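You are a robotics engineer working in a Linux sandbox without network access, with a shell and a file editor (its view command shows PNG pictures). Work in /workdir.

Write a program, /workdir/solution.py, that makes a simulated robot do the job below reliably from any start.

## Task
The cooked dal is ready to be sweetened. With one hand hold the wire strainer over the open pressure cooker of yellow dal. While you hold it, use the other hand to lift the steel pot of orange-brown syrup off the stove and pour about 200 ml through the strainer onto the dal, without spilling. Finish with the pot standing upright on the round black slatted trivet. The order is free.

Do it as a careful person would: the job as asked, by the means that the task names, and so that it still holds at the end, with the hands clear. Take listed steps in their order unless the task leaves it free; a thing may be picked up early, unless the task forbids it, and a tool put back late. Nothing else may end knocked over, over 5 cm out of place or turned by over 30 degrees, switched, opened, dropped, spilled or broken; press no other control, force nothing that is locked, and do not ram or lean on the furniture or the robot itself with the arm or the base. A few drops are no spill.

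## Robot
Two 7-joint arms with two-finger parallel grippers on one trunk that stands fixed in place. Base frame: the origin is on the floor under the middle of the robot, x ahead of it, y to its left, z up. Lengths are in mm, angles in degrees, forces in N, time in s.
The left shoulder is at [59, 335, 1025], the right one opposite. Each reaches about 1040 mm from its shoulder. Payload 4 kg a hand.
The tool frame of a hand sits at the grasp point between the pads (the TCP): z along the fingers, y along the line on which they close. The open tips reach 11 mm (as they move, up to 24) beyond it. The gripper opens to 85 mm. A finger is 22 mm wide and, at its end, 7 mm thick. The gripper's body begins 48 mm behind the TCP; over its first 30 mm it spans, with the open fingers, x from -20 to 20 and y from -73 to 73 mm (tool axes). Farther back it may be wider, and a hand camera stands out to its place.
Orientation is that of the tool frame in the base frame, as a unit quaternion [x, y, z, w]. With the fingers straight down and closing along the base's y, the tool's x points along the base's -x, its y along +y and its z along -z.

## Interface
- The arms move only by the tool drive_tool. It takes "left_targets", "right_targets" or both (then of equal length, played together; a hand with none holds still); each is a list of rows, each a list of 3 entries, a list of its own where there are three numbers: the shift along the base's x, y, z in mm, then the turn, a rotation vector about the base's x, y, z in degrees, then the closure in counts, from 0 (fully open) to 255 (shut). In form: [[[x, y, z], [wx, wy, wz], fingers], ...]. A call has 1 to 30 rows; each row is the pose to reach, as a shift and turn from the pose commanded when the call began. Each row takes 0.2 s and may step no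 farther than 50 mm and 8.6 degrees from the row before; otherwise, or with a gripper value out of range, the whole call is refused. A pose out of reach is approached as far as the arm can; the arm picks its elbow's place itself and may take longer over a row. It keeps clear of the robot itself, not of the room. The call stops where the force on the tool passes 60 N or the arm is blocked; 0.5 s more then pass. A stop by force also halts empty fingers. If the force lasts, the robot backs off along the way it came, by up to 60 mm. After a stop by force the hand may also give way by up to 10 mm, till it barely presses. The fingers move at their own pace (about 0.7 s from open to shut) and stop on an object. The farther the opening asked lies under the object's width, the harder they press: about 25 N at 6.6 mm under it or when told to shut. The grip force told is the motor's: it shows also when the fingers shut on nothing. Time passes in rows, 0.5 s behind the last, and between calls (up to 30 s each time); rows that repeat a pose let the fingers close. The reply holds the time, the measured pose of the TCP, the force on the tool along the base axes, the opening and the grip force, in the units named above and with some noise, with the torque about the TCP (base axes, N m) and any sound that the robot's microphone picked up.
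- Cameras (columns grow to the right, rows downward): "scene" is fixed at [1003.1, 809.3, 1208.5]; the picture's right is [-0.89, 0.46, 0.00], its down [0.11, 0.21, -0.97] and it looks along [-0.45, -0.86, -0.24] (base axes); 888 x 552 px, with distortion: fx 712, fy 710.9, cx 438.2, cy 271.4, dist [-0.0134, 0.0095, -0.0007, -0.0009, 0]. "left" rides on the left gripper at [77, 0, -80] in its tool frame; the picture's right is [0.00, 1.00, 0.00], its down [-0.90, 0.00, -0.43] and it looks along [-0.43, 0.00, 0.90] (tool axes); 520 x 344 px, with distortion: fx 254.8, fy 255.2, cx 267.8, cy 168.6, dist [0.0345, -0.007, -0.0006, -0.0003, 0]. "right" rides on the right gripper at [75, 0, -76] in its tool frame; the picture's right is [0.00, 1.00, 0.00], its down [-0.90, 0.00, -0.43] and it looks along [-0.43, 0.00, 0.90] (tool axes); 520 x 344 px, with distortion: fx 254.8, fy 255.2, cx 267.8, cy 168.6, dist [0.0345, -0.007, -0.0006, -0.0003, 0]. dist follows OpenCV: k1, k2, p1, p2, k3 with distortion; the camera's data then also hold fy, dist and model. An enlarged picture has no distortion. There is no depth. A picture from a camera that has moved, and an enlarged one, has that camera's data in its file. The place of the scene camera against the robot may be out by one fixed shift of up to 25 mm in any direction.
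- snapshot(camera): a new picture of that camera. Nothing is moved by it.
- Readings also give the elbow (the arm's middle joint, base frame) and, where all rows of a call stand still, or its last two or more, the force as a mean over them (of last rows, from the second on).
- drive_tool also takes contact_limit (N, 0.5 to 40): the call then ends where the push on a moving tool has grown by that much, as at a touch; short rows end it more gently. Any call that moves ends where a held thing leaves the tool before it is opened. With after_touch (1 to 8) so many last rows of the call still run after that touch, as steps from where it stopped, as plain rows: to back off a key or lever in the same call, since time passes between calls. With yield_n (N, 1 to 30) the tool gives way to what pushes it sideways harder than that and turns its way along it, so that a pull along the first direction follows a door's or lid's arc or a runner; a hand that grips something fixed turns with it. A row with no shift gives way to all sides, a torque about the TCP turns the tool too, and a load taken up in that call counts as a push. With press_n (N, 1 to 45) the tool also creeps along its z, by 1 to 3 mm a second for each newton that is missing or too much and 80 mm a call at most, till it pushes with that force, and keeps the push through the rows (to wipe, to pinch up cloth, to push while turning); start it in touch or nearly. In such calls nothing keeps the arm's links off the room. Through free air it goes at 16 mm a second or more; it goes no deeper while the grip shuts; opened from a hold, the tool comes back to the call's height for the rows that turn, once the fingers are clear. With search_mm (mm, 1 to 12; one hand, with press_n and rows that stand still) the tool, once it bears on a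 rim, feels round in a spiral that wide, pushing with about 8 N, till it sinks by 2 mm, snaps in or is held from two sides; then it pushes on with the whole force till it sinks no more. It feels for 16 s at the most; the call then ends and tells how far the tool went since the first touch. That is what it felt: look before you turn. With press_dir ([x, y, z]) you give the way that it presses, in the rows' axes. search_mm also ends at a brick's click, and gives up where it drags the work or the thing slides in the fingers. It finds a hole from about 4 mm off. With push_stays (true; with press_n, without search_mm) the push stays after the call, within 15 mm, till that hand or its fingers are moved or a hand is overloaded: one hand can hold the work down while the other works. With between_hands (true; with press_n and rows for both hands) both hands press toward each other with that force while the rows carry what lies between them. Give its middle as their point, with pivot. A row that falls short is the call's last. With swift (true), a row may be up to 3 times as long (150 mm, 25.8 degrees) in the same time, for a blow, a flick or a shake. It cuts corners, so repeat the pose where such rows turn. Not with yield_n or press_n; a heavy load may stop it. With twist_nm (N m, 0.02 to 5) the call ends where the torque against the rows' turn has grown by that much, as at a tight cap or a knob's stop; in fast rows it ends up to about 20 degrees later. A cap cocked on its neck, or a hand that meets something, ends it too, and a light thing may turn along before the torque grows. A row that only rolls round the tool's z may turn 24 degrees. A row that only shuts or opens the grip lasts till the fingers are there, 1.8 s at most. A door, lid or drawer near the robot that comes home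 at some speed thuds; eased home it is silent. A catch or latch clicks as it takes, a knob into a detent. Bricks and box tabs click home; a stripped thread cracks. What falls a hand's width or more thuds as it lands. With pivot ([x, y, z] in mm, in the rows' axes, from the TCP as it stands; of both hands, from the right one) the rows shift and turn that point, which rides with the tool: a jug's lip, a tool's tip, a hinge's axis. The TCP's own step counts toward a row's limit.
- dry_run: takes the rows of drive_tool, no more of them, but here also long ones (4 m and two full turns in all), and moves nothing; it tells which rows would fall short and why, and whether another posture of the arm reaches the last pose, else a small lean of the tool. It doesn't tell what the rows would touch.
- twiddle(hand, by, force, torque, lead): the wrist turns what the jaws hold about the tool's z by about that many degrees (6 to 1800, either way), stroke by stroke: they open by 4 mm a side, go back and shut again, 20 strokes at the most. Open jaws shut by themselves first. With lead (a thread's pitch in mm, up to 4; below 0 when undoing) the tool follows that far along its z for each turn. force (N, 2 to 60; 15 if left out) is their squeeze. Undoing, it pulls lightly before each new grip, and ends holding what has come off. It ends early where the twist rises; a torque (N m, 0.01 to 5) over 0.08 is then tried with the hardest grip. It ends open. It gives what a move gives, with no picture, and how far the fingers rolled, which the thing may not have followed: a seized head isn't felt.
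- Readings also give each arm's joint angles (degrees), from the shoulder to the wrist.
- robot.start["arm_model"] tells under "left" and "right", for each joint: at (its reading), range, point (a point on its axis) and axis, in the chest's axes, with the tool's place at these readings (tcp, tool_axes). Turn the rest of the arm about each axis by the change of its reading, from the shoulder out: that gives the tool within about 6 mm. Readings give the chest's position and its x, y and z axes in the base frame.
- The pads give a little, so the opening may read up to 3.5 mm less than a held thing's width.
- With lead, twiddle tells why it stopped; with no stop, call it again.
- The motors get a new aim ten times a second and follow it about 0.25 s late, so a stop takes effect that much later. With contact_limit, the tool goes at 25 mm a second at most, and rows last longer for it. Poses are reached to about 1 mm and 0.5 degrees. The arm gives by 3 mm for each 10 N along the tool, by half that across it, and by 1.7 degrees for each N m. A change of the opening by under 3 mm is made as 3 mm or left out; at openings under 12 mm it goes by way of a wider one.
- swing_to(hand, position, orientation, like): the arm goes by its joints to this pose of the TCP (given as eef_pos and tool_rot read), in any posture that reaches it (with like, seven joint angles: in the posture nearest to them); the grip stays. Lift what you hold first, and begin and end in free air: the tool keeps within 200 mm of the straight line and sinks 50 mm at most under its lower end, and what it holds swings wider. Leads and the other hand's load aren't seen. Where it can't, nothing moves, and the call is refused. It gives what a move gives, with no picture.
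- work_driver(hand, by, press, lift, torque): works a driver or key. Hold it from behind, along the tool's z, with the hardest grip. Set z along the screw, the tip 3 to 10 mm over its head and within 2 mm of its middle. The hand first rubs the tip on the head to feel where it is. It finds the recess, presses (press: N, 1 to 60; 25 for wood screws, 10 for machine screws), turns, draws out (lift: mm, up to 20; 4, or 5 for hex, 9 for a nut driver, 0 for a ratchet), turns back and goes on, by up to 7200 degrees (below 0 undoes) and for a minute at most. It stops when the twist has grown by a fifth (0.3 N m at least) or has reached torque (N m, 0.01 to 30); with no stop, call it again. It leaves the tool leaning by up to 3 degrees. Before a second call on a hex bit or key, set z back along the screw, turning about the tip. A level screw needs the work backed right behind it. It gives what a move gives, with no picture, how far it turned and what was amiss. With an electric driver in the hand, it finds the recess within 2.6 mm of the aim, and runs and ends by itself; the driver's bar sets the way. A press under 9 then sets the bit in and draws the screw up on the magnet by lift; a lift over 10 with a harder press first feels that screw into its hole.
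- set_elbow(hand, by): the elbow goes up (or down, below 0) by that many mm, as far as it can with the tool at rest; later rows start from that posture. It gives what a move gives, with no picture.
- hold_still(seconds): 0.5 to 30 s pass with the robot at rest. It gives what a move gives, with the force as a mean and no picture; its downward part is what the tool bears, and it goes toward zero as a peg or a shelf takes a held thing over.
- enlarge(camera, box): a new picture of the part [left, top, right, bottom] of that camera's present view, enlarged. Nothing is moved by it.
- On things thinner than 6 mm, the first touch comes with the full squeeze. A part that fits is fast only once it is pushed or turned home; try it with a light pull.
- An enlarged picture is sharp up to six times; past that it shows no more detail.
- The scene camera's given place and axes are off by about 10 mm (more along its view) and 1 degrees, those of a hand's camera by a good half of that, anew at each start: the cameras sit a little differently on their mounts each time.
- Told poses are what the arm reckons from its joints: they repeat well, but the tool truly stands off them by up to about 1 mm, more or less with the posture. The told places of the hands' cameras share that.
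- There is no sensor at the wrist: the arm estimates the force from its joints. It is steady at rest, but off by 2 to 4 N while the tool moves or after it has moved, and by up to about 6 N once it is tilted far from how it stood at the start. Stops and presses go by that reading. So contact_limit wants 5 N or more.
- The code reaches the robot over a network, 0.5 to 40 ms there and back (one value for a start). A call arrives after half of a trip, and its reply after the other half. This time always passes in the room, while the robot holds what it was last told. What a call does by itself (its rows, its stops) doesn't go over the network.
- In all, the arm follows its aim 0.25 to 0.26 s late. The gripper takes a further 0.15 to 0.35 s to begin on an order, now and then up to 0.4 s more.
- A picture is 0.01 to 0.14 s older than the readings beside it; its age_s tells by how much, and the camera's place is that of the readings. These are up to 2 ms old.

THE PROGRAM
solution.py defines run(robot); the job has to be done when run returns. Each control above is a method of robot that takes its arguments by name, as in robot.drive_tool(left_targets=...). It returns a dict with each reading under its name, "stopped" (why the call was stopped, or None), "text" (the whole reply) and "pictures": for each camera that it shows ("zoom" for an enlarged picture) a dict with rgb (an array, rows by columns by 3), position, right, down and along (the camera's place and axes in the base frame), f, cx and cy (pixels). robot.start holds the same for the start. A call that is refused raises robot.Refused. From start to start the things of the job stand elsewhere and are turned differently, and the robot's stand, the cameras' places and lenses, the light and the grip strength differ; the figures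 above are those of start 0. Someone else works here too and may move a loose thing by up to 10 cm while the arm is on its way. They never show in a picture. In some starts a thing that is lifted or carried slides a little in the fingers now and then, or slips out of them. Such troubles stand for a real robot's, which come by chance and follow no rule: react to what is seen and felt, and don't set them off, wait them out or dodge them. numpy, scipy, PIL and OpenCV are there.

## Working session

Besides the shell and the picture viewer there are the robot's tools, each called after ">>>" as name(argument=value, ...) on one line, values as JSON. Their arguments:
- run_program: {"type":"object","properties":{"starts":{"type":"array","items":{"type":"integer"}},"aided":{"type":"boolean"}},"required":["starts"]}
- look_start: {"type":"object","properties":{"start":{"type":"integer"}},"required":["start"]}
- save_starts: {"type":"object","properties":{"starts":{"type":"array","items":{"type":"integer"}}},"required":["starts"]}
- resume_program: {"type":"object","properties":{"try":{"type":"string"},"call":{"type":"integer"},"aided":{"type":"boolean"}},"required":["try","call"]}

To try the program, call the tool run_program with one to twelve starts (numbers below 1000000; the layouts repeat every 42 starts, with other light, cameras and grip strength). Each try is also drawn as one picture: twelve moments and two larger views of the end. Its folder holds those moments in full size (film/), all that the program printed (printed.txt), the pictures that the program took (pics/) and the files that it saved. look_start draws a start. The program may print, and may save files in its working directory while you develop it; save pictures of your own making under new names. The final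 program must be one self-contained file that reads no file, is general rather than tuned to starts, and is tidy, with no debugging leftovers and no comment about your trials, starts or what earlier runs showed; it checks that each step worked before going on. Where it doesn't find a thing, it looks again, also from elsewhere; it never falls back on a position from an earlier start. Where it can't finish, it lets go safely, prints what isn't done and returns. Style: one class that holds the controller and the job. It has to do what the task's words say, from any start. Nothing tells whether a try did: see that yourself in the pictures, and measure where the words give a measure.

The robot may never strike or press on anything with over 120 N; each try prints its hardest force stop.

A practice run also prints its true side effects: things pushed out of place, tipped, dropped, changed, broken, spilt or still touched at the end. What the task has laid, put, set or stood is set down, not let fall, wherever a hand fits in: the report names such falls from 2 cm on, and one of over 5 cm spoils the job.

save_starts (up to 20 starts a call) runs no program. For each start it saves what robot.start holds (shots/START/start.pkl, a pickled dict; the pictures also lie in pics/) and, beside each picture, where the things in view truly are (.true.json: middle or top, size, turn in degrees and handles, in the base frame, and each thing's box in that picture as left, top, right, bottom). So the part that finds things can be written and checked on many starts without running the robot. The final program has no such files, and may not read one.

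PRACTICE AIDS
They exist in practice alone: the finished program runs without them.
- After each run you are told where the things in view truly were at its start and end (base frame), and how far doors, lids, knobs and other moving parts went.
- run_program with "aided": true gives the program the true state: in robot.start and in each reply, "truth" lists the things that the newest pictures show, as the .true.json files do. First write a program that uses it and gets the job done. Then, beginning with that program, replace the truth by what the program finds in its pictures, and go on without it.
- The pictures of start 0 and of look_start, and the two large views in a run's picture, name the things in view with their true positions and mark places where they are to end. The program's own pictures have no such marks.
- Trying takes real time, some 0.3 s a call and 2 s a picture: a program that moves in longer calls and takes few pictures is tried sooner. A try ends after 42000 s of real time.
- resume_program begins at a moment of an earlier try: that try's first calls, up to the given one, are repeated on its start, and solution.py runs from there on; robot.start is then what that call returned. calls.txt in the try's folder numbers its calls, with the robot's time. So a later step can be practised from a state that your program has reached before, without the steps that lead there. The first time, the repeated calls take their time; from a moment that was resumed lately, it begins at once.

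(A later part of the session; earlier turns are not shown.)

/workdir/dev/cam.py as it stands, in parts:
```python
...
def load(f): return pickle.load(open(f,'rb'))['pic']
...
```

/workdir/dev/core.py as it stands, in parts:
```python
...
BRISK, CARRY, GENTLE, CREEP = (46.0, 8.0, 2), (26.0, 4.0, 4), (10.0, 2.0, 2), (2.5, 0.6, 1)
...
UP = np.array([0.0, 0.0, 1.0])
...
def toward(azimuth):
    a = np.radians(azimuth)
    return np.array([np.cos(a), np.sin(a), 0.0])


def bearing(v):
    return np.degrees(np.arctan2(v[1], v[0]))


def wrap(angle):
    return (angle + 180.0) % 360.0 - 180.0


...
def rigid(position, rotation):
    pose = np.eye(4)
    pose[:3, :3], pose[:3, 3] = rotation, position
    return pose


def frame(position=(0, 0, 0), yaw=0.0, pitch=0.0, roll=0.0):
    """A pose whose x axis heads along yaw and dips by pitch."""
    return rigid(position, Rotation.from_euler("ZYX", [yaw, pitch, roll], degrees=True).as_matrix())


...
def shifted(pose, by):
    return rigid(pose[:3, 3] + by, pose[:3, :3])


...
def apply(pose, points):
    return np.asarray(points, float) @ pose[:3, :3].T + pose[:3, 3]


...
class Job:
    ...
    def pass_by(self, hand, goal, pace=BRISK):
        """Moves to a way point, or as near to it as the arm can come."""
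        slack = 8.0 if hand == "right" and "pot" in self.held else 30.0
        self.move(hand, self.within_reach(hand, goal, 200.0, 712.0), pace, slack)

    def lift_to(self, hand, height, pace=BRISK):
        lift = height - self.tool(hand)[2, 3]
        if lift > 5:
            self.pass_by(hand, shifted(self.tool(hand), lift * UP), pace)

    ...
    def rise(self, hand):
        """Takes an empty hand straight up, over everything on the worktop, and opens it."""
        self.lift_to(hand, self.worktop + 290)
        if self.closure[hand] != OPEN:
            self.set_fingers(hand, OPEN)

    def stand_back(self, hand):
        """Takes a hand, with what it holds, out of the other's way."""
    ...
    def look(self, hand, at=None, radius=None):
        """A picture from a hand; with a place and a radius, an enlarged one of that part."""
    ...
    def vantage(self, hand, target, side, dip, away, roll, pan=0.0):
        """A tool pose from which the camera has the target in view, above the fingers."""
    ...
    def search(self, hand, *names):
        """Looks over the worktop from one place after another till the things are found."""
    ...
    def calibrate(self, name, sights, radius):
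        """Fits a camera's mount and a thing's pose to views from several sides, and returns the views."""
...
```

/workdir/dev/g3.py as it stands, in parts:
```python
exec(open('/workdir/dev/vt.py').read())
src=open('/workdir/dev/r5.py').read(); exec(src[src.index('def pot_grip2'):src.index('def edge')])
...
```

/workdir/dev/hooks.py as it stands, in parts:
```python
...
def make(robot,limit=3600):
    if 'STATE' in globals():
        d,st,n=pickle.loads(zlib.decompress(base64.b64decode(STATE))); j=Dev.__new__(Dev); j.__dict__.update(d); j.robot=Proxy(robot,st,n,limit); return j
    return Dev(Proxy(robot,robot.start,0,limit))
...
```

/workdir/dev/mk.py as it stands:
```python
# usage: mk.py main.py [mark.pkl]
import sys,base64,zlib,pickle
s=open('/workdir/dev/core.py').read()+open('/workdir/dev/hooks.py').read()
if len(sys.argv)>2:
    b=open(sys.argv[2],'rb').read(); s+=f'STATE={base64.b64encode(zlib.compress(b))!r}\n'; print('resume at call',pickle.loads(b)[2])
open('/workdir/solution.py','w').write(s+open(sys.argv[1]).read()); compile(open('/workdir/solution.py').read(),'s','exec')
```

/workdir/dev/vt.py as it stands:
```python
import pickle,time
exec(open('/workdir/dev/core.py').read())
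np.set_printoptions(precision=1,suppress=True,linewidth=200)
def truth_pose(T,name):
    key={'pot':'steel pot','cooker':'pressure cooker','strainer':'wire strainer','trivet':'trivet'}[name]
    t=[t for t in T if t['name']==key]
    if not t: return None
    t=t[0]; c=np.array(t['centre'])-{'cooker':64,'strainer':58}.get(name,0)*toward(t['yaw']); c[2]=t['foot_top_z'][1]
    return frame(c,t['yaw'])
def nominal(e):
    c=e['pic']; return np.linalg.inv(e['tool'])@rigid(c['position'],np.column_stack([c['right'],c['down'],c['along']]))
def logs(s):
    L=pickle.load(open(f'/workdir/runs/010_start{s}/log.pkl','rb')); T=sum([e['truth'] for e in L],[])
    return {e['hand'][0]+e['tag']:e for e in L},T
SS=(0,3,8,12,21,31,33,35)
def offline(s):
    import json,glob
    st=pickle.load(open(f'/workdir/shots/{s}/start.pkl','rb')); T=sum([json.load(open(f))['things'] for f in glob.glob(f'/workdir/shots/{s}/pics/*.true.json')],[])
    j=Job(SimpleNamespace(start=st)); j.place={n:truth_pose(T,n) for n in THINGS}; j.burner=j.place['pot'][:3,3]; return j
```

>>> run_program(starts=[3,37,32,10,12,14,15,24,5,4,20,2], aided=true)

```text
start 3: the program ran to its end; ended at 155 s after 110 calls; force stops 0; side effects: strainer was pushed out of place; syrup pot is still touched; strainer is still touched; picture: runs/016_start3/film.png
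truly, at the start (base frame, mm): wire strainer middle [478.0, 280.0, 824.0], turned 4.0 degrees; steel pot middle [819.0, -50.0, 982.0], turned -90.0 degrees; pressure cooker middle [463.0, -452.0, 858.0], turned -92.0 degrees; trivet middle [588.0, 87.0, 808.0], turned -2.0 degrees; rear burner knob middle [670.0, -275.0, 855.0], turned to 0.0 degrees (shut 0.0, open 170.0); left burner knob middle [670.0, -110.0, 855.0], turned to 0.0 degrees (shut 0.0, open 170.0)
truly, at the end (base frame, mm): wire strainer middle [388.0, 429.0, 1034.0], turned 4.0 degrees; steel pot middle [819.0, -52.0, 1019.0], turned -91.0 degrees; pressure cooker middle [463.0, -452.0, 858.0], turned -92.0 degrees; trivet middle [588.0, 87.0, 808.0], turned -2.0 degrees; burner head middle [819.0, -50.0, 918.0], turned -90.0 degrees; pan support middle [820.0, -52.0, 924.0], turned -90.0 degrees; left burner knob middle [670.0, -110.0, 855.0], turned to 0.0 degrees (shut 0.0, open 170.0); burner head middle [925.0, -275.0, 918.0], turned -90.0 degrees; pan support middle [925.0, -276.0, 924.0], turned -90.0 degrees; serving spoon middle [501.0, 597.0, 810.0], turned -91.0 degrees; pot tongs middle [764.0, 217.0, 805.0], turned -82.0 degrees; tongs arm middle [783.0, 205.0, 807.0], turned to 9.0 degrees (shut 0.0, open 32.0); burner head middle [819.0, -500.0, 918.0], turned -90.0 degrees; pan support middle [819.0, -500.0, 924.0], turned -90.0 degrees
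truly, parts that move: rear burner knob turns from 0 (shut) to 170 (open) degrees: 0 at the start, 0 to 0 on the way, 0 at the end; left burner knob turns from 0 (shut) to 170 (open) degrees: 0 at the start, 0 to 0 on the way, 0 at the end; right burner knob turns from 0 (shut) to 170 (open) degrees: 0 at the start, 0 to 0 on the way, 0 at the end; tongs arm turns from 0 (shut) to 32 (open) degrees: 9 at the start, 9 to 9 on the way, 9 at the end
variant (68, 15, 48)
Stop('watchdog')

start 37: the program ran to its end; ended at 132 s after 92 calls; force stops 0; side effects: strainer was pushed out of place; syrup pot is still touched; strainer is still touched; picture: runs/016_start37/film.png
truly, at the start (base frame, mm): wire strainer middle [403.0, 118.0, 824.0], turned 88.0 degrees; steel pot middle [819.0, -50.0, 982.0], turned -90.0 degrees; pressure cooker middle [500.0, -264.0, 858.0], turned -90.0 degrees; trivet middle [580.0, 261.0, 808.0], turned 178.0 degrees; left burner knob middle [670.0, -110.0, 855.0], turned to 0.0 degrees (shut 0.0, open 170.0)
truly, at the end (base frame, mm): wire strainer middle [399.0, 415.0, 1036.0], turned 88.0 degrees; steel pot middle [816.0, -49.0, 1022.0], turned -92.0 degrees; pressure cooker middle [500.0, -264.0, 858.0], turned -90.0 degrees; trivet middle [580.0, 261.0, 808.0], turned 178.0 degrees; burner head middle [819.0, -50.0, 918.0], turned -90.0 degrees; pan support middle [820.0, -53.0, 924.0], turned -90.0 degrees; left burner knob middle [670.0, -110.0, 855.0], turned to 0.0 degrees (shut 0.0, open 170.0); burner head middle [925.0, -275.0, 918.0], turned -90.0 degrees; pan support middle [925.0, -276.0, 924.0], turned -90.0 degrees; rear burner knob middle [670.0, -275.0, 855.0], turned to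 0.0 degrees (shut 0.0, open 170.0); serving spoon middle [501.0, 597.0, 810.0], turned -91.0 degrees; right burner knob middle [670.0, -440.0, 855.0], turned to 0.0 degrees (shut 0.0, open 170.0); pot tongs middle [764.0, 217.0, 805.0], turned -82.0 degrees; tongs arm middle [783.0, 205.0, 807.0], turned to 9.0 degrees (shut 0.0, open 32.0); pan support middle [819.0, -500.0, 924.0], turned -90.0 degrees
truly, parts that move: left burner knob turns from 0 (shut) to 170 (open) degrees: 0 at the start, 0 to 0 on the way, 0 at the end; rear burner knob turns from 0 (shut) to 170 (open) degrees: 0 at the start, 0 to 0 on the way, 0 at the end; right burner knob turns from 0 (shut) to 170 (open) degrees: 0 at the start, 0 to 0 on the way, 0 at the end; tongs arm turns from 0 (shut) to 32 (open) degrees: 9 at the start, 9 to 9 on the way, 9 at the end
variant (67, 25, 47)
Stop('watchdog')

start 32: the program ran to its end; ended at 137 s after 92 calls; force stops 0; side effects: strainer was pushed out of place; syrup pot is still touched; strainer is still touched; picture: runs/016_start32/film.png
truly, at the start (base frame, mm): wire strainer middle [410.0, 82.0, 824.0], turned -90.0 degrees; steel pot middle [819.0, 0.0, 982.0], turned -90.0 degrees; pressure cooker middle [485.0, -335.0, 858.0], turned -122.0 degrees; trivet middle [593.0, 197.0, 808.0], turned 66.0 degrees
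truly, at the end (base frame, mm): wire strainer middle [399.0, 653.0, 1039.0], turned -87.0 degrees; steel pot middle [762.0, -205.0, 1020.0], turned -88.0 degrees; pressure cooker middle [485.0, -335.0, 858.0], turned -122.0 degrees; trivet middle [593.0, 197.0, 808.0], turned 66.0 degrees; rear burner knob middle [670.0, -225.0, 855.0], turned to 0.0 degrees (shut 0.0, open 170.0); right burner knob middle [670.0, -390.0, 855.0], turned to 0.0 degrees (shut 0.0, open 170.0); burner head middle [925.0, -225.0, 918.0], turned -90.0 degrees; pan support middle [925.0, -226.0, 924.0], turned -90.0 degrees; burner head middle [819.0, -450.0, 918.0], turned -90.0 degrees; pan support middle [819.0, -450.0, 924.0], turned -90.0 degrees; left burner knob middle [670.0, -60.0, 855.0], turned to 0.0 degrees (shut 0.0, open 170.0); serving spoon middle [501.0, 647.0, 810.0], turned -91.0 degrees; burner head middle [819.0, 0.0, 918.0], turned -90.0 degrees; pan support middle [820.0, -3.0, 924.0], turned -90.0 degrees; steel plate middle [720.0, 735.0, 810.0], turned -90.0 degrees
truly, parts that move: rear burner knob turns from 0 (shut) to 170 (open) degrees: 0 at the start, 0 to 0 on the way, 0 at the end; right burner knob turns from 0 (shut) to 170 (open) degrees: 0 at the start, 0 to 0 on the way, 0 at the end; left burner knob turns from 0 (shut) to 170 (open) degrees: 0 at the start, 0 to 0 on the way, 0 at the end; tongs arm turns from 0 (shut) to 32 (open) degrees: 9 at the start, 9 to 9 on the way, 9 at the end
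variant (68, 15, 48)
Trouble: the strainer slipped out of the fingers.
Stop('watchdog')

start 10: the program ran to its end; ended at 133 s after 97 calls; force stops 0; side effects: strainer was pushed out of place; syrup pot is still touched; strainer is still touched; picture: runs/016_start10/film.png
truly, at the start (base frame, mm): wire strainer middle [522.0, 189.0, 824.0], turned -1.0 degrees; steel pot middle [819.0, 50.0, 982.0], turned -90.0 degrees; pressure cooker middle [535.0, -141.0, 858.0], turned 96.0 degrees; trivet middle [497.0, 377.0, 808.0], turned -96.0 degrees; left burner knob middle [670.0, -10.0, 855.0], turned to 0.0 degrees (shut 0.0, open 170.0); rear burner knob middle [670.0, -175.0, 855.0], turned to 0.0 degrees (shut 0.0, open 170.0); right burner knob middle [670.0, -340.0, 855.0], turned to 0.0 degrees (shut 0.0, open 170.0); burner head middle [819.0, 50.0, 918.0], turned -90.0 degrees; pan support middle [821.0, 47.0, 924.0], turned -90.0 degrees
truly, at the end (base frame, mm): wire strainer middle [386.0, 431.0, 1032.0], turned 0.0 degrees; steel pot middle [822.0, 48.0, 1021.0], turned -92.0 degrees; pressure cooker middle [535.0, -141.0, 858.0], turned 96.0 degrees; trivet middle [497.0, 377.0, 808.0], turned -96.0 degrees; burner head middle [819.0, 50.0, 918.0], turned -90.0 degrees; pan support middle [820.0, 47.0, 924.0], turned -90.0 degrees; left burner knob middle [670.0, -10.0, 855.0], turned to 0.0 degrees (shut 0.0, open 170.0); burner head middle [925.0, -175.0, 918.0], turned -90.0 degrees; pan support middle [925.0, -176.0, 924.0], turned -90.0 degrees; rear burner knob middle [670.0, -175.0, 855.0], turned to 0.0 degrees (shut 0.0, open 170.0); right burner knob middle [670.0, -340.0, 855.0], turned to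 0.0 degrees (shut 0.0, open 170.0); pot tongs middle [764.0, 317.0, 805.0], turned -82.0 degrees; tongs arm middle [783.0, 305.0, 807.0], turned to 9.0 degrees (shut 0.0, open 32.0); burner head middle [819.0, -400.0, 918.0], turned -90.0 degrees; pan support middle [819.0, -400.0, 924.0], turned -90.0 degrees; serving spoon middle [501.0, 697.0, 810.0], turned -91.0 degrees
truly, parts that move: left burner knob turns from 0 (shut) to 170 (open) degrees: 0 at the start, 0 to 0 on the way, 0 at the end; rear burner knob turns from 0 (shut) to 170 (open) degrees: 0 at the start, 0 to 0 on the way, 0 at the end; right burner knob turns from 0 (shut) to 170 (open) degrees: 0 at the start, 0 to 0 on the way, 0 at the end; tongs arm turns from 0 (shut) to 32 (open) degrees: 9 at the start, 9 to 9 on the way, 9 at the end
variant (67, 25, 47)
Stop('watchdog')

start 12: the program ran to its end; ended at 146 s after 98 calls; force stops 0; side effects: strainer was pushed out of place; syrup pot is still touched; strainer is still touched; picture: runs/016_start12/film.png
truly, at the start (base frame, mm): wire strainer middle [404.0, 182.0, 824.0], turned 85.0 degrees; steel pot middle [819.0, 50.0, 982.0], turned -90.0 degrees; pressure cooker middle [544.0, -309.0, 858.0], turned -104.0 degrees; trivet middle [591.0, 182.0, 808.0], turned -152.0 degrees; left burner knob middle [670.0, -10.0, 855.0], turned to 0.0 degrees (shut 0.0, open 170.0)
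truly, at the end (base frame, mm): wire strainer middle [404.0, 403.0, 1047.0], turned 102.0 degrees; steel pot middle [817.0, 53.0, 1023.0], turned -88.0 degrees; pressure cooker middle [544.0, -309.0, 858.0], turned -104.0 degrees; trivet middle [591.0, 182.0, 808.0], turned -152.0 degrees; burner head middle [819.0, 50.0, 918.0], turned -90.0 degrees; pan support middle [820.0, 47.0, 924.0], turned -90.0 degrees; left burner knob middle [670.0, -10.0, 855.0], turned to 0.0 degrees (shut 0.0, open 170.0); burner head middle [925.0, -175.0, 918.0], turned -90.0 degrees; pan support middle [925.0, -176.0, 924.0], turned -90.0 degrees; tongs arm middle [783.0, 305.0, 807.0], turned to 9.0 degrees (shut 0.0, open 32.0); pot tongs middle [764.0, 317.0, 805.0], turned -82.0 degrees; burner head middle [819.0, -400.0, 918.0], turned -90.0 degrees; pan support middle [819.0, -400.0, 924.0], turned -90.0 degrees; serving spoon middle [501.0, 697.0, 810.0], turned -91.0 degrees
truly, parts that move: left burner knob turns from 0 (shut) to 170 (open) degrees: 0 at the start, 0 to 0 on the way, 0 at the end; rear burner knob turns from 0 (shut) to 170 (open) degrees: 0 at the start, 0 to 0 on the way, 0 at the end; right burner knob turns from 0 (shut) to 170 (open) degrees: 0 at the start, 0 to 0 on the way, 0 at the end; tongs arm turns from 0 (shut) to 32 (open) degrees: 9 at the start, 9 to 9 on the way, 9 at the end
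variant (67, 33, 48)
Trouble: the strainer was not between the fingers.
Stop('watchdog')

start 14: the program ran to its end; ended at 180 s after 127 calls; force stops 0; side effects: strainer was pushed out of place; syrup pot is still touched; strainer is still touched; picture: runs/016_start14/film.png
truly, at the start (base frame, mm): wire strainer middle [410.0, 132.0, 824.0], turned -90.0 degrees; steel pot middle [819.0, 50.0, 982.0], turned -90.0 degrees; pressure cooker middle [500.0, -164.0, 858.0], turned -90.0 degrees; trivet middle [592.0, 321.0, 808.0], turned 26.0 degrees; left burner knob middle [670.0, -10.0, 855.0], turned to 0.0 degrees (shut 0.0, open 170.0); rear burner knob middle [670.0, -175.0, 855.0], turned to 0.0 degrees (shut 0.0, open 170.0)
truly, at the end (base frame, mm): wire strainer middle [400.0, 656.0, 1047.0], turned -91.0 degrees; steel pot middle [758.0, -150.0, 1028.0], turned -89.0 degrees; pressure cooker middle [500.0, -164.0, 858.0], turned -90.0 degrees; trivet middle [592.0, 321.0, 808.0], turned 26.0 degrees; rear burner knob middle [670.0, -175.0, 855.0], turned to 0.0 degrees (shut 0.0, open 170.0); right burner knob middle [670.0, -340.0, 855.0], turned to 0.0 degrees (shut 0.0, open 170.0); burner head middle [925.0, -175.0, 918.0], turned -90.0 degrees; pan support middle [925.0, -176.0, 924.0], turned -90.0 degrees; burner head middle [819.0, -400.0, 918.0], turned -90.0 degrees; pan support middle [819.0, -400.0, 924.0], turned -90.0 degrees; left burner knob middle [670.0, -10.0, 855.0], turned to 0.0 degrees (shut 0.0, open 170.0); serving spoon middle [501.0, 697.0, 810.0], turned -91.0 degrees; pan support middle [820.0, 48.0, 924.0], turned -90.0 degrees; steel plate middle [720.0, 785.0, 810.0], turned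 -90.0 degrees
truly, parts that move: left burner knob turns from 0 (shut) to 170 (open) degrees: 0 at the start, 0 to 0 on the way, 0 at the end; rear burner knob turns from 0 (shut) to 170 (open) degrees: 0 at the start, 0 to 0 on the way, 0 at the end; right burner knob turns from 0 (shut) to 170 (open) degrees: 0 at the start, 0 to 0 on the way, 0 at the end; tongs arm turns from 0 (shut) to 32 (open) degrees: 9 at the start, 9 to 9 on the way, 9 at the end
variant (68, 15, 48)
Trouble: the strainer is no longer where it was.
Stop('watchdog')

start 15: the program ran to its end; ended at 122 s after 80 calls; force stops 0; side effects: strainer was pushed out of place; syrup pot is still touched; strainer is still touched; picture: runs/016_start15/film.png
truly, at the start (base frame, mm): wire strainer middle [410.0, 132.0, 824.0], turned -90.0 degrees; steel pot middle [819.0, 50.0, 982.0], turned -90.0 degrees; pressure cooker middle [500.0, -164.0, 858.0], turned -90.0 degrees; trivet middle [580.0, 189.0, 808.0], turned 151.0 degrees
truly, at the end (base frame, mm): wire strainer middle [401.0, 646.0, 1037.0], turned -91.0 degrees; steel pot middle [825.0, 53.0, 1012.0], turned -90.0 degrees; pressure cooker middle [500.0, -164.0, 858.0], turned -90.0 degrees; trivet middle [580.0, 189.0, 808.0], turned 151.0 degrees; burner head middle [819.0, 50.0, 918.0], turned -90.0 degrees; pan support middle [821.0, 48.0, 924.0], turned -90.0 degrees; left burner knob middle [670.0, -10.0, 855.0], turned to 0.0 degrees (shut 0.0, open 170.0); pan support middle [925.0, -176.0, 924.0], turned -90.0 degrees; rear burner knob middle [670.0, -175.0, 855.0], turned to 0.0 degrees (shut 0.0, open 170.0); serving spoon middle [501.0, 697.0, 810.0], turned -91.0 degrees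; pot tongs middle [764.0, 317.0, 805.0], turned -82.0 degrees; tongs arm middle [783.0, 305.0, 807.0], turned to 9.0 degrees (shut 0.0, open 32.0); right burner knob middle [670.0, -340.0, 855.0], turned to 0.0 degrees (shut 0.0, open 170.0); burner head middle [819.0, -400.0, 918.0], turned -90.0 degrees; pan support middle [819.0, -400.0, 924.0], turned -90.0 degrees; steel plate middle [720.0, 785.0, 810.0], turned -90.0 degrees
truly, parts that move: rear burner knob turns from 0 (shut) to 170 (open) degrees: 0 at the start, 0 to 0 on the way, 0 at the end; right burner knob turns from 0 (shut) to 170 (open) degrees: 0 at the start, 0 to 0 on the way, 0 at the end; left burner knob turns from 0 (shut) to 170 (open) degrees: 0 at the start, 0 to 0 on the way, 0 at the end; tongs arm turns from 0 (shut) to 32 (open) degrees: 9 at the start, 9 to 9 on the way, 9 at the end
variant (68, 15, 48)
Stop('watchdog')

start 24: the program ran to its end; ended at 113 s after 71 calls; force stops 0; side effects: syrup pot tipped; spilled 251 ml or g; strainer was pushed out of place; strainer is still touched; syrup pot is still touched; something was spilt; picture: runs/016_start24/film.png
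truly, at the start (base frame, mm): wire strainer middle [410.0, 132.0, 824.0], turned -90.0 degrees; steel pot middle [819.0, 50.0, 982.0], turned -90.0 degrees; pressure cooker middle [500.0, -164.0, 858.0], turned -90.0 degrees; trivet middle [577.0, 162.0, 808.0], turned 169.0 degrees; left burner knob middle [670.0, -10.0, 855.0], turned to 0.0 degrees (shut 0.0, open 170.0); rear burner knob middle [670.0, -175.0, 855.0], turned to 0.0 degrees (shut 0.0, open 170.0)
truly, at the end (base frame, mm): wire strainer middle [401.0, 443.0, 1035.0], turned -89.0 degrees; steel pot middle [811.0, 22.0, 997.0], turned -98.0 degrees; pressure cooker middle [500.0, -164.0, 858.0], turned -90.0 degrees; trivet middle [577.0, 162.0, 808.0], turned 169.0 degrees; burner head middle [821.0, 50.0, 918.0], turned -90.0 degrees; pan support middle [823.0, 49.0, 924.0], turned -74.0 degrees; left burner knob middle [670.0, -10.0, 855.0], turned to 0.0 degrees (shut 0.0, open 170.0); rear burner knob middle [670.0, -175.0, 855.0], turned to 0.0 degrees (shut 0.0, open 170.0); pot tongs middle [764.0, 317.0, 805.0], turned -82.0 degrees; tongs arm middle [783.0, 305.0, 807.0], turned to 9.0 degrees (shut 0.0, open 32.0); serving spoon middle [501.0, 697.0, 810.0], turned -91.0 degrees; right burner knob middle [670.0, -340.0, 855.0], turned to 0.0 degrees (shut 0.0, open 170.0); burner head middle [819.0, -400.0, 918.0], turned -90.0 degrees; pan support middle [819.0, -400.0, 924.0], turned -90.0 degrees
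truly, parts that move: left burner knob turns from 0 (shut) to 170 (open) degrees: 0 at the start, 0 to 0 on the way, 0 at the end; rear burner knob turns from 0 (shut) to 170 (open) degrees: 0 at the start, 0 to 0 on the way, 0 at the end; right burner knob turns from 0 (shut) to 170 (open) degrees: 0 at the start, 0 to 0 on the way, 0 at the end; tongs arm turns from 0 (shut) to 32 (open) degrees: 9 at the start, 9 to 9 on the way, 9 at the end
variant (68, 15, 48)
RuntimeError('the pot slipped out of the fingers')

start 5: the program ran to its end; ended at 137 s after 86 calls; force stops 0; side effects: syrup pot tipped; spilled 324 ml or g; strainer was pushed out of place; syrup pot is still touched; strainer is still touched; something was spilt; picture: runs/016_start5/film.png
truly, at the start (base frame, mm): wire strainer middle [460.0, 32.0, 824.0], turned -90.0 degrees; steel pot middle [869.0, -50.0, 982.0], turned -90.0 degrees; pressure cooker middle [550.0, -264.0, 858.0], turned -90.0 degrees; trivet middle [642.0, 251.0, 808.0], turned 77.0 degrees; left burner knob middle [720.0, -110.0, 855.0], turned to 0.0 degrees (shut 0.0, open 170.0); rear burner knob middle [720.0, -275.0, 855.0], turned to 0.0 degrees (shut 0.0, open 170.0)
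truly, at the end (base frame, mm): wire strainer middle [407.0, 453.0, 1041.0], turned -106.0 degrees; steel pot middle [866.0, -70.0, 1002.0], turned -82.0 degrees; pressure cooker middle [550.0, -264.0, 858.0], turned -90.0 degrees; trivet middle [642.0, 251.0, 808.0], turned 77.0 degrees; burner head middle [870.0, -49.0, 918.0], turned -90.0 degrees; pan support middle [873.0, -51.0, 924.0], turned -74.0 degrees; left burner knob middle [720.0, -110.0, 855.0], turned to 0.0 degrees (shut 0.0, open 170.0); burner head middle [975.0, -275.0, 918.0], turned -90.0 degrees; pan support middle [975.0, -276.0, 924.0], turned -90.0 degrees; rear burner knob middle [720.0, -275.0, 855.0], turned to 0.0 degrees (shut 0.0, open 170.0); serving spoon middle [551.0, 597.0, 810.0], turned -91.0 degrees; tongs arm middle [833.0, 205.0, 807.0], turned to 9.0 degrees (shut 0.0, open 32.0); pot tongs middle [814.0, 217.0, 805.0], turned -82.0 degrees; right burner knob middle [720.0, -440.0, 855.0], turned to 0.0 degrees (shut 0.0, open 170.0); burner head middle [869.0, -500.0, 918.0], turned -90.0 degrees; pan support middle [869.0, -500.0, 924.0], turned -90.0 degrees
truly, parts that move: left burner knob turns from 0 (shut) to 170 (open) degrees: 0 at the start, 0 to 0 on the way, 0 at the end; rear burner knob turns from 0 (shut) to 170 (open) degrees: 0 at the start, 0 to 0 on the way, 0 at the end; tongs arm turns from 0 (shut) to 32 (open) degrees: 9 at the start, 9 to 9 on the way, 9 at the end; right burner knob turns from 0 (shut) to 170 (open) degrees: 0 at the start, 0 to 0 on the way, 0 at the end
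variant (67, 25, 47)
Trouble: the strainer was not between the fingers.
Trouble: the strainer slipped out of the fingers.
RuntimeError('the right arm was stopped in row 12 (right hand): the arm was blocked; the commanded pose is now the measured one')

start 4: the program ran to its end; ended at 107 s after 64 calls; force stops 0; side effects: syrup pot is still touched; picture: runs/016_start4/film.png
truly, at the start (base frame, mm): wire strainer middle [557.0, 297.0, 824.0], turned 3.0 degrees; steel pot middle [869.0, -50.0, 982.0], turned -90.0 degrees; pressure cooker middle [550.0, -264.0, 858.0], turned -90.0 degrees; trivet middle [633.0, 64.0, 808.0], turned -85.0 degrees; rear burner knob middle [720.0, -275.0, 855.0], turned to 0.0 degrees (shut 0.0, open 170.0); left burner knob middle [720.0, -110.0, 855.0], turned to 0.0 degrees (shut 0.0, open 170.0)
truly, at the end (base frame, mm): wire strainer middle [648.0, 238.0, 824.0], turned 5.0 degrees; steel pot middle [810.0, -251.0, 1030.0], turned -91.0 degrees; pressure cooker middle [550.0, -264.0, 858.0], turned -90.0 degrees; trivet middle [633.0, 64.0, 808.0], turned -85.0 degrees; rear burner knob middle [720.0, -275.0, 855.0], turned to 0.0 degrees (shut 0.0, open 170.0); right burner knob middle [720.0, -440.0, 855.0], turned to 0.0 degrees (shut 0.0, open 170.0); burner head middle [975.0, -275.0, 918.0], turned -90.0 degrees; pan support middle [975.0, -276.0, 924.0], turned -90.0 degrees; burner head middle [869.0, -500.0, 918.0], turned -90.0 degrees; pan support middle [869.0, -500.0, 924.0], turned -90.0 degrees; left burner knob middle [720.0, -110.0, 855.0], turned to 0.0 degrees (shut 0.0, open 170.0); burner head middle [869.0, -50.0, 918.0], turned -90.0 degrees; pan support middle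 [870.0, -53.0, 924.0], turned -90.0 degrees; serving spoon middle [551.0, 597.0, 810.0], turned -91.0 degrees
truly, parts that move: rear burner knob turns from 0 (shut) to 170 (open) degrees: 0 at the start, 0 to 0 on the way, 0 at the end; left burner knob turns from 0 (shut) to 170 (open) degrees: 0 at the start, 0 to 0 on the way, 0 at the end; tongs arm turns from 0 (shut) to 32 (open) degrees: 9 at the start, 8.6 to 9 on the way, 8.6 at the end; right burner knob turns from 0 (shut) to 170 (open) degrees: 0 at the start, 0 to 0 on the way, 0 at the end
variant (69, 25, 52)
Trouble: the strainer was not between the fingers.
Trouble: the left arm cannot get to [ 555.  303. 1089.].
Trouble: the left arm cannot get to [ 560.  303. 1089.].
Stop('watchdog')

start 20: the program ran to its end; ended at 152 s after 101 calls; force stops 0; side effects: strainer was pushed out of place; syrup pot is still touched; strainer is still touched; strainer was dropped, not set down; picture: runs/016_start20/film.png
truly, at the start (base frame, mm): wire strainer middle [431.0, 247.0, 824.0], turned 86.0 degrees; steel pot middle [869.0, -50.0, 982.0], turned -90.0 degrees; pressure cooker middle [534.0, -442.0, 858.0], turned -122.0 degrees; trivet middle [535.0, -62.0, 808.0], turned -69.0 degrees; rear burner knob middle [720.0, -275.0, 855.0], turned to 0.0 degrees (shut 0.0, open 170.0); left burner knob middle [720.0, -110.0, 855.0], turned to 0.0 degrees (shut 0.0, open 170.0)
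truly, at the end (base frame, mm): wire strainer middle [401.0, 403.0, 1044.0], turned 91.0 degrees; steel pot middle [864.0, -48.0, 1019.0], turned -92.0 degrees; pressure cooker middle [534.0, -442.0, 858.0], turned -122.0 degrees; trivet middle [535.0, -62.0, 808.0], turned -69.0 degrees; burner head middle [869.0, -50.0, 918.0], turned -90.0 degrees; pan support middle [870.0, -53.0, 924.0], turned -90.0 degrees; left burner knob middle [720.0, -110.0, 855.0], turned to 0.0 degrees (shut 0.0, open 170.0); burner head middle [975.0, -275.0, 918.0], turned -90.0 degrees; pan support middle [975.0, -276.0, 924.0], turned -90.0 degrees; rear burner knob middle [720.0, -275.0, 855.0], turned to 0.0 degrees (shut 0.0, open 170.0); serving spoon middle [551.0, 597.0, 810.0], turned -91.0 degrees; right burner knob middle [720.0, -440.0, 855.0], turned to 0.0 degrees (shut 0.0, open 170.0); pot tongs middle [814.0, 217.0, 805.0], turned -82.0 degrees; tongs arm middle [833.0, 205.0, 807.0], turned to 9.0 degrees (shut 0.0, open 32.0); burner head middle [869.0, -500.0, 918.0], turned -90.0 degrees; pan support middle [869.0, -500.0, 924.0], turned -90.0 degrees
truly, parts that move: rear burner knob turns from 0 (shut) to 170 (open) degrees: 0 at the start, 0 to 0 on the way, 0 at the end; left burner knob turns from 0 (shut) to 170 (open) degrees: 0 at the start, 0 to 0 on the way, 0 at the end; tongs arm turns from 0 (shut) to 32 (open) degrees: 9 at the start, 9 to 9 on the way, 9 at the end; right burner knob turns from 0 (shut) to 170 (open) degrees: 0 at the start, 0 to 0 on the way, 0 at the end
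variant (67, 25, 47)
Trouble: the strainer slipped out of the fingers.
Stop('watchdog')

start 2: the program ran to its end; ended at 132 s after 74 calls; force stops 0; side effects: syrup pot is still touched; picture: runs/016_start2/film.png
truly, at the start (base frame, mm): wire strainer middle [460.0, 82.0, 824.0], turned -90.0 degrees; steel pot middle [869.0, 0.0, 982.0], turned -90.0 degrees; pressure cooker middle [550.0, -214.0, 858.0], turned -90.0 degrees; trivet middle [636.0, 253.0, 808.0], turned -14.0 degrees
truly, at the end (base frame, mm): wire strainer middle [511.0, 89.0, 814.0], turned -88.0 degrees; steel pot middle [873.0, 4.0, 1014.0], turned -95.0 degrees; pressure cooker middle [550.0, -214.0, 858.0], turned -90.0 degrees; trivet middle [636.0, 253.0, 808.0], turned -14.0 degrees; burner head middle [869.0, 0.0, 918.0], turned -90.0 degrees; pan support middle [870.0, -3.0, 924.0], turned -90.0 degrees; left burner knob middle [720.0, -60.0, 855.0], turned to 0.0 degrees (shut 0.0, open 170.0); burner head middle [975.0, -225.0, 918.0], turned -90.0 degrees; pan support middle [975.0, -226.0, 924.0], turned -90.0 degrees; rear burner knob middle [720.0, -225.0, 855.0], turned to 0.0 degrees (shut 0.0, open 170.0); pot tongs middle [814.0, 267.0, 805.0], turned -82.0 degrees; tongs arm middle [833.0, 255.0, 807.0], turned to 9.0 degrees (shut 0.0, open 32.0); right burner knob middle [720.0, -390.0, 855.0], turned to 0.0 degrees (shut 0.0, open 170.0); burner head middle [869.0, -450.0, 918.0], turned -90.0 degrees; pan support middle [869.0, -450.0, 924.0], turned -90.0 degrees
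truly, parts that move: rear burner knob turns from 0 (shut) to 170 (open) degrees: 0 at the start, 0 to 0 on the way, 0 at the end; right burner knob turns from 0 (shut) to 170 (open) degrees: 0 at the start, 0 to 0 on the way, 0 at the end; left burner knob turns from 0 (shut) to 170 (open) degrees: 0 at the start, 0 to 0 on the way, 0 at the end; tongs arm turns from 0 (shut) to 32 (open) degrees: 9 at the start, 9 to 9 on the way, 9 at the end
variant (67, 28, 48)
Trouble: the strainer was not between the fingers.
Trouble: the strainer is no longer where it was.
Trouble: the strainer is no longer where it was.
Stop('watchdog')
```

```bash
cd /workdir && cat > dev/g4.py <<'E'
exec(open('/workdir/dev/vt.py').read())
import sys
run=sys.argv[1]
for s in sys.argv[2:]:
    R=pickle.load(open(f'/workdir/runs/{run}_start{s}/rec.pkl','rb'))
    print('==',s,open(f'/workdir/runs/{run}_start{s}/printed.txt').readline().strip(),'g',R[0]['pot'][3],'last',R[-1]['tag'])
    for n in ('pot','strainer'):
        o=[];prev=None
        for e in R:
            if n not in e: continue
            t,T,w,g,H=e[n]; c=apply(inv(T),t['centre']); yaw=wrap(t['yaw']-bearing(T[:3,1]))
            if e['tag']=='shut' and n=='pot': prev=None
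            if prev is not None and (norm(c-prev[0])>1.9 or abs(wrap(yaw-prev[1]))>1.6 or (n=='strainer' and abs(t['tilt']-prev[2])>1)):
                d=c-prev[0]; o.append(f"{e['tag'].replace('leg','')}:({d[0]:.0f},{d[1]:.0f},{d[2]:.0f})y{wrap(yaw-prev[1]):.0f}t{t['tilt']}w{w:.0f}")
            prev=c,yaw,t['tilt']
        print('  ',n[:3],' '.join(o))
E
python3 dev/g4.py 016 3 37 32 10 12 14 15 24 5 4 20 2
```

```text
== 3 variant (68, 15, 48) g 36.7 last leg19
   pot lift:(-0,2,2)y-0t1w15 1:(2,-0,1)y-1t2w16
   str 11:(1,1,1)y0t16w14 14:(1,-0,-1)y0t20w14
== 37 variant (67, 25, 47) g 41.7 last leg13
   pot lift:(-3,1,0)y-2t3w15
   str 3:(2,-0,1)y0t6w14 8:(3,-1,1)y0t13w14 12:(4,-1,-1)y0t24w14
== 32 variant (68, 15, 48) g 41.3 last leg8
   pot 6:(1,1,3)y1t2w16 8:(2,2,5)y-0t6w16
   str 3:(1,1,0)y0t9w14 4:(0,-0,1)y0t7w14
== 10 variant (67, 25, 47) g 41.4 last leg15
   pot 1:(4,-0,1)y-2t1w16
   str 1:(1,-1,1)y0t3w14 3:(1,-1,2)y0t8w14 6:(1,-0,1)y-0t11w14 8:(3,1,2)y0t15w14 9:(0,-1,-0)y-0t17w14
== 12 variant (67, 33, 48) g 41.6 last leg11
   pot 
   str 
== 14 variant (68, 15, 48) g 39.0 last leg22
   pot 
   str 
== 15 variant (68, 15, 48) g 39.4 last leg9
   pot 6:(2,4,8)y2t7w15 9:(3,0,1)y1t10w15
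   str 1:(1,1,1)y0t4w14 3:(1,-0,2)y1t6w14 5:(1,0,1)y0t9w14
== 24 variant (68, 15, 48) g 20.8 last leg6
   pot 6:(4,44,50)y-2t35w15
   str 2:(1,-0,1)y0t7w14 5:(3,0,2)y0t14w14
== 5 variant (67, 25, 47) g 22.0 last leg2
   pot 2:(-19,45,45)y-1t34w13
   str 2:(1,-0,2)y0t3w14
== 4 variant (69, 25, 52) g 23.8 last leg4
   pot 
   str 
== 20 variant (67, 25, 47) g 36.0 last leg11
   pot 2:(-7,2,2)y1t4w16 10:(-0,0,-1)y-2t6w15
   str 1:(2,-1,0)y0t9w14 6:(2,-0,1)y0t7w14
== 2 variant (67, 28, 48) g 32.7 last leg6
   pot 3:(-0,1,3)y-1t3w15 5:(2,1,1)y-1t6w15 6:(4,-0,2)y-2t10w15
   str 
```

```bash
cd /workdir
cat > dev/g5.py <<'E'
exec(open('/workdir/dev/vt.py').read())
import sys,glob
run=sys.argv[1]
for s in sys.argv[2:]:
    R=pickle.load(open(f'/workdir/runs/{run}_start{s}/rec.pkl','rb'))
    o=[];prev=None
    for e in R:
        t,T,w,g,H=e['pot']; c=apply(inv(T),t['centre'])
        if prev is None or norm(c-prev)>1.9 or e['tag'] in('lift',) or e is R[-1]:
            o.append(f"{e['tag']}({c[0]:.0f},{c[1]:.0f},{c[2]:.0f})w{w}"); prev=c
    print(s,'nom',apply(H,(0,0,-37)).round(0),' '.join(o)); print('    real',[int(b['real']-a['real']) for a,b in zip(R,R[1:])])
E
python3 dev/g5.py 016 3 37 10 32 15 20 2 24 5 4
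```

```text
3 nom [-12. -61.  43.] shut(-13,-62,44)w15.2 lift(-13,-60,46)w14.8 leg1(-11,-60,47)w16.3 leg19(-12,-60,47)w16.7
    real [24, 228, 29, 18, 14, 145, 18, 17, 156, 231, 12, 103, 12, 13, 12, 142, 32, 204, 15, 19]
37 nom [-21. -60.  43.] shut(-22,-61,44)w15.6 lift(-25,-60,44)w15.2 leg13(-25,-60,43)w15.2
    real [79, 53, 15, 30, 251, 53, 17, 196, 114, 23, 97, 199, 21, 144]
10 nom [-21. -60.  43.] shut(-24,-61,43)w14.8 lift(-24,-61,43)w14.8 leg1(-20,-61,44)w15.7 leg15(-20,-61,45)w15.7
    real [197, 36, 20, 14, 14, 12, 130, 104, 128, 216, 219, 52, 12, 47, 167, 31]
32 nom [-12. -61.  43.] shut(-13,-63,43)w14.7 lift(-14,-62,43)w14.7 leg6(-13,-60,46)w15.6 leg8(-10,-58,52)w15.6
    real [164, 45, 16, 14, 152, 213, 168, 174, 209]
15 nom [-12. -61.  43.] shut(-13,-63,42)w15.6 lift(-12,-62,42)w15.6 leg6(-10,-59,51)w15.2 leg9(-7,-59,52)w14.8
    real [236, 273, 155, 38, 18, 12, 61, 164, 218, 185]
20 nom [-21. -60.  43.] shut(-21,-62,42)w16.0 lift(-21,-61,42)w16.0 leg2(-27,-60,44)w15.6 leg11(-27,-60,42)w15.2
    real [173, 29, 81, 17, 145, 23, 119, 86, 56, 64, 113, 252]
2 nom [-23. -60.  40.] shut(-24,-61,39)w14.8 lift(-23,-61,39)w14.8 leg3(-23,-60,42)w14.8 leg5(-22,-59,45)w14.8 leg6(-18,-59,47)w14.8
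    real [204, 186, 115, 163, 172, 254, 192]
24 nom [-12. -61.  43.] shut(-13,-62,45)w15.5 lift(-13,-61,45)w15.5 leg6(-9,-17,94)w15.2
    real [30, 34, 18, 20, 19, 142, 233]
5 nom [-21. -60.  43.] shut(-22,-59,43)w15.5 lift(-22,-59,44)w15.5 leg2(-40,-14,89)w13.3
    real [38, 90, 247]
4 nom [-18. -62.  36.] shut(-19,-63,36)w15.9 lift(-19,-63,36)w15.9 leg4(-19,-62,36)w15.9
    real [248, 245, 203, 244, 261]
```

```bash
cd /workdir
python3 dev/show.py 'runs/014_start20/v08[49]*' 2>/dev/null; cat dev/show.py; ls runs/014_start20/film runs/014_start20/pics | head -30 | tr '\n' ' '
```

```text
exec(open('/workdir/dev/vt.py').read())
import sys,glob
ims=[]
for pat in sys.argv[1:]:
  for f in sorted(glob.glob('/workdir/runs/'+pat)):
    e=pickle.load(open(f,'rb')); v=make_view(e['pic'],e['tool']); im=v.rgb.copy(); cam=e['tool']@e['mount']
    for n,p in e['place'].items():
        if n in e['held']:
            if Job.HAND_OF[n]!=e['hand']: continue
            p=e['tool']@e['held'][n]
        uv=project(v,cam,apply(p,outline_of(n)[::2,:3]))
        for u in uv[in_picture(v,uv)]: cv2.circle(im,(int(round(u[0])),int(round(u[1]))),1,(255,0,0),-1)
    im=cv2.resize(im,(520,344)); cv2.putText(im,f.split('/')[-2][4:]+' '+f.split('/')[-1][:-4],(4,16),0,.5,(0,255,0),1); ims.append(im)
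while len(ims)%3: ims.append(ims[0]*0)
cv2.imwrite('/workdir/dev/o.png',np.vstack([np.hstack(ims[i:i+3]) for i in range(0,len(ims),3)])[...,::-1])
runs/014_start20/film: 00_0s.png 01_15s.png 02_28s.png 03_46s.png 04_59s.png 05_72s.png 06_86s.png 07_98s.png 08_112s.png 09_127s.png 10_145s.png 11_158s.png  runs/014_start20/pics: 000_left.json 000_left.png 000_right.json 000_right.png 000_scene.json 000_scene.png 004_right.json 004_right.png 006_right.json 006_right.png 009_zoom.json 009_zoom.png 011_zoom.json 011_zoom.png 014_zoom.json 
```

```bash
cd /workdir && cat > dev/r7.py <<'E'
def exp(s):
    s.stand_back('left'); s.search('right','cooker','pot')
    s.calibrate('pot',[(-25, 48, 290, 60, -12), (25, 45, 290, 60, 12), (0, 58, 280, -10, 0), (-10, 45, 290, -80, 0)],125)
    c=s.place['pot'][:3,3].copy(); s.burner=c
    for side,dip in ((-20,12),(25,14)):
        s.pass_by('right',s.vantage('right',c-(0,0,60),side,dip,330,0),CARRY); s.look('right',c-(0,0,80),120)
    o=c+(0,-450,-85)
    s.rise('right'); s.lift_to('right',1200)
    s.pass_by('right',s.vantage('right',o,0,65,300,0)); s.look('right',o,125)
    s.pass_by('right',s.vantage('right',o,0,20,330,0)); s.look('right',o,120)
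def run(robot):
    j=make(robot,900)
    try: exp(j)
    except (Exception,Stop) as e: print(repr(e)[:150])
E
python3 dev/mk.py dev/r7.py
```

```text
(no output)
```

>>> run_program(starts=[24], aided=true)

```text
start 24: the program ran to its end; ended at 33 s after 16 calls; force stops 0; side effects: cooker was pushed out of place; cooker is still touched; picture: runs/017_start24/film.png
truly, at the start (base frame, mm): wire strainer middle [410.0, 132.0, 824.0], turned -90.0 degrees; steel pot middle [819.0, 50.0, 982.0], turned -90.0 degrees; pressure cooker middle [500.0, -164.0, 858.0], turned -90.0 degrees; trivet middle [577.0, 162.0, 808.0], turned 169.0 degrees; left burner knob middle [670.0, -10.0, 855.0], turned to 0.0 degrees (shut 0.0, open 170.0); rear burner knob middle [670.0, -175.0, 855.0], turned to 0.0 degrees (shut 0.0, open 170.0)
truly, at the end (base frame, mm): wire strainer middle [410.0, 132.0, 824.0], turned -90.0 degrees; steel pot middle [819.0, 50.0, 982.0], turned -90.0 degrees; pressure cooker middle [535.0, -308.0, 858.0], turned -108.0 degrees; trivet middle [577.0, 162.0, 808.0], turned 169.0 degrees; rear burner knob middle [670.0, -175.0, 855.0], turned to 0.0 degrees (shut 0.0, open 170.0); left burner knob middle [670.0, -10.0, 855.0], turned to 0.0 degrees (shut 0.0, open 170.0); burner head middle [819.0, 50.0, 918.0], turned -90.0 degrees; pan support middle [821.0, 48.0, 924.0], turned -90.0 degrees; burner head middle [925.0, -175.0, 918.0], turned -90.0 degrees; pan support middle [925.0, -176.0, 924.0], turned -90.0 degrees; burner head middle [819.0, -400.0, 918.0], turned -90.0 degrees; pan support middle [819.0, -400.0, 924.0], turned -90.0 degrees; serving spoon middle [501.0, 697.0, 810.0], turned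 -91.0 degrees
truly, parts that move: left burner knob turns from 0 (shut) to 170 (open) degrees: 0 at the start, 0 to 0 on the way, 0 at the end; rear burner knob turns from 0 (shut) to 170 (open) degrees: 0 at the start, 0 to 0 on the way, 0 at the end; right burner knob turns from 0 (shut) to 170 (open) degrees: 0 at the start, 0 to 0 on the way, 0 at the end; tongs arm turns from 0 (shut) to 32 (open) degrees: 9 at the start, 9 to 9 on the way, 9 at the end
RuntimeError('the right arm was stopped in row 14 (right hand): the arm was blocked (hand on something outside); the commanded pose is now the measure
```

```bash
cd /workdir && python3 - <<'E'
exec(open('/workdir/dev/vt.py').read())
import glob
ims=[]
for f in sorted(glob.glob('/workdir/runs/017_start24/v*_exp.pkl')):
    e=pickle.load(open(f,'rb')); ims.append(cv2.resize(np.asarray(e['pic']['rgb']),(780,516),interpolation=cv2.INTER_CUBIC)); print(f,e['pic']['rgb'].shape)
cv2.imwrite('/workdir/dev/o.png',np.vstack([np.hstack(ims[:2]),np.hstack(ims[2:4])])[...,::-1])
print([t for t in e['truth'] if 'support' in t['name'] or 'head' in t['name']])
E
```

```text
/workdir/runs/017_start24/v015_r_exp.pkl (347, 520, 3)Traceback (most recent call last):
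  File "<stdin>", line 6, in <module>
    return _nx.concatenate(arrs, 1, dtype=dtype, casting=casting)
           ~~~~~~~~~~~~~~~^^^^^^^^^^^^^^^^^^^^^^^^^^^^^^^^^^^^^^^
ValueError: need at least one array to concatenate
```

View /workdir/dev/o.png

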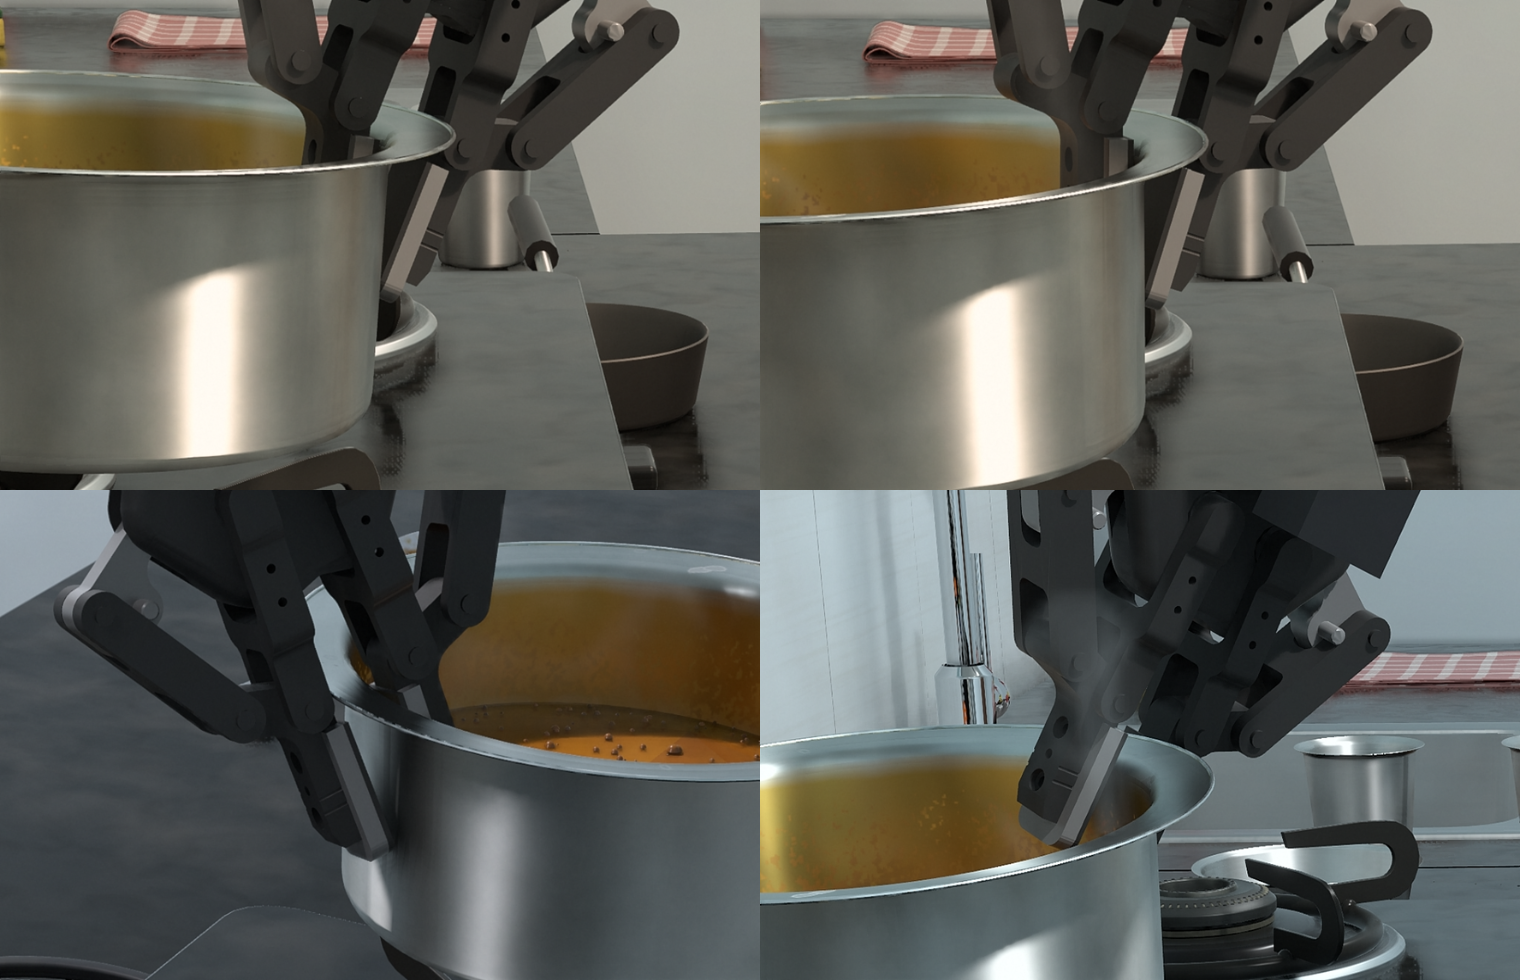

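```bash
cd /workdir && cat > dev/r7.py <<'E'
def exp(s):
    s.stand_back('left'); s.search('right','cooker','pot')
    s.calibrate('pot',[(-25, 48, 290, 60, -12), (25, 45, 290, 60, 12), (0, 58, 280, -10, 0), (-10, 45, 290, -80, 0)],125)
    c=s.place['pot'][:3,3].copy(); s.burner=c
    o=c+(0,-450,-85)
    s.rise('right'); s.lift_to('right',1200)
    s.pass_by('right',s.vantage('right',o,0,65,300,0)); s.look('right',o,125)
    s.pass_by('right',s.vantage('right',o,0,35,330,90)); s.look('right',o,120)
    for head in (15,50):
        sl=frame((0,0,0),head,12); z,y=sl[:3,0],sl[:3,2]
        for sign in (-1,):
            tool=rigid(c-(0,0,30)-150*toward(head)+15*UP,np.column_stack([np.cross(sign*y,z),sign*y,z]))
            s.pass_by('right',shifted(tool,100*UP)); s.pass_by('right',tool,CARRY); s.look('right',c-(0,0,70),130); print(head,sign,tool[:3,0],s.readings['right_joint angles'])
    s.look('right')
def run(robot):
    j=make(robot,900)
    try: exp(j)
    except (Exception,Stop) as e: print(repr(e)[:150])
E
python3 dev/mk.py dev/r7.py
```

```text
(no output)
```

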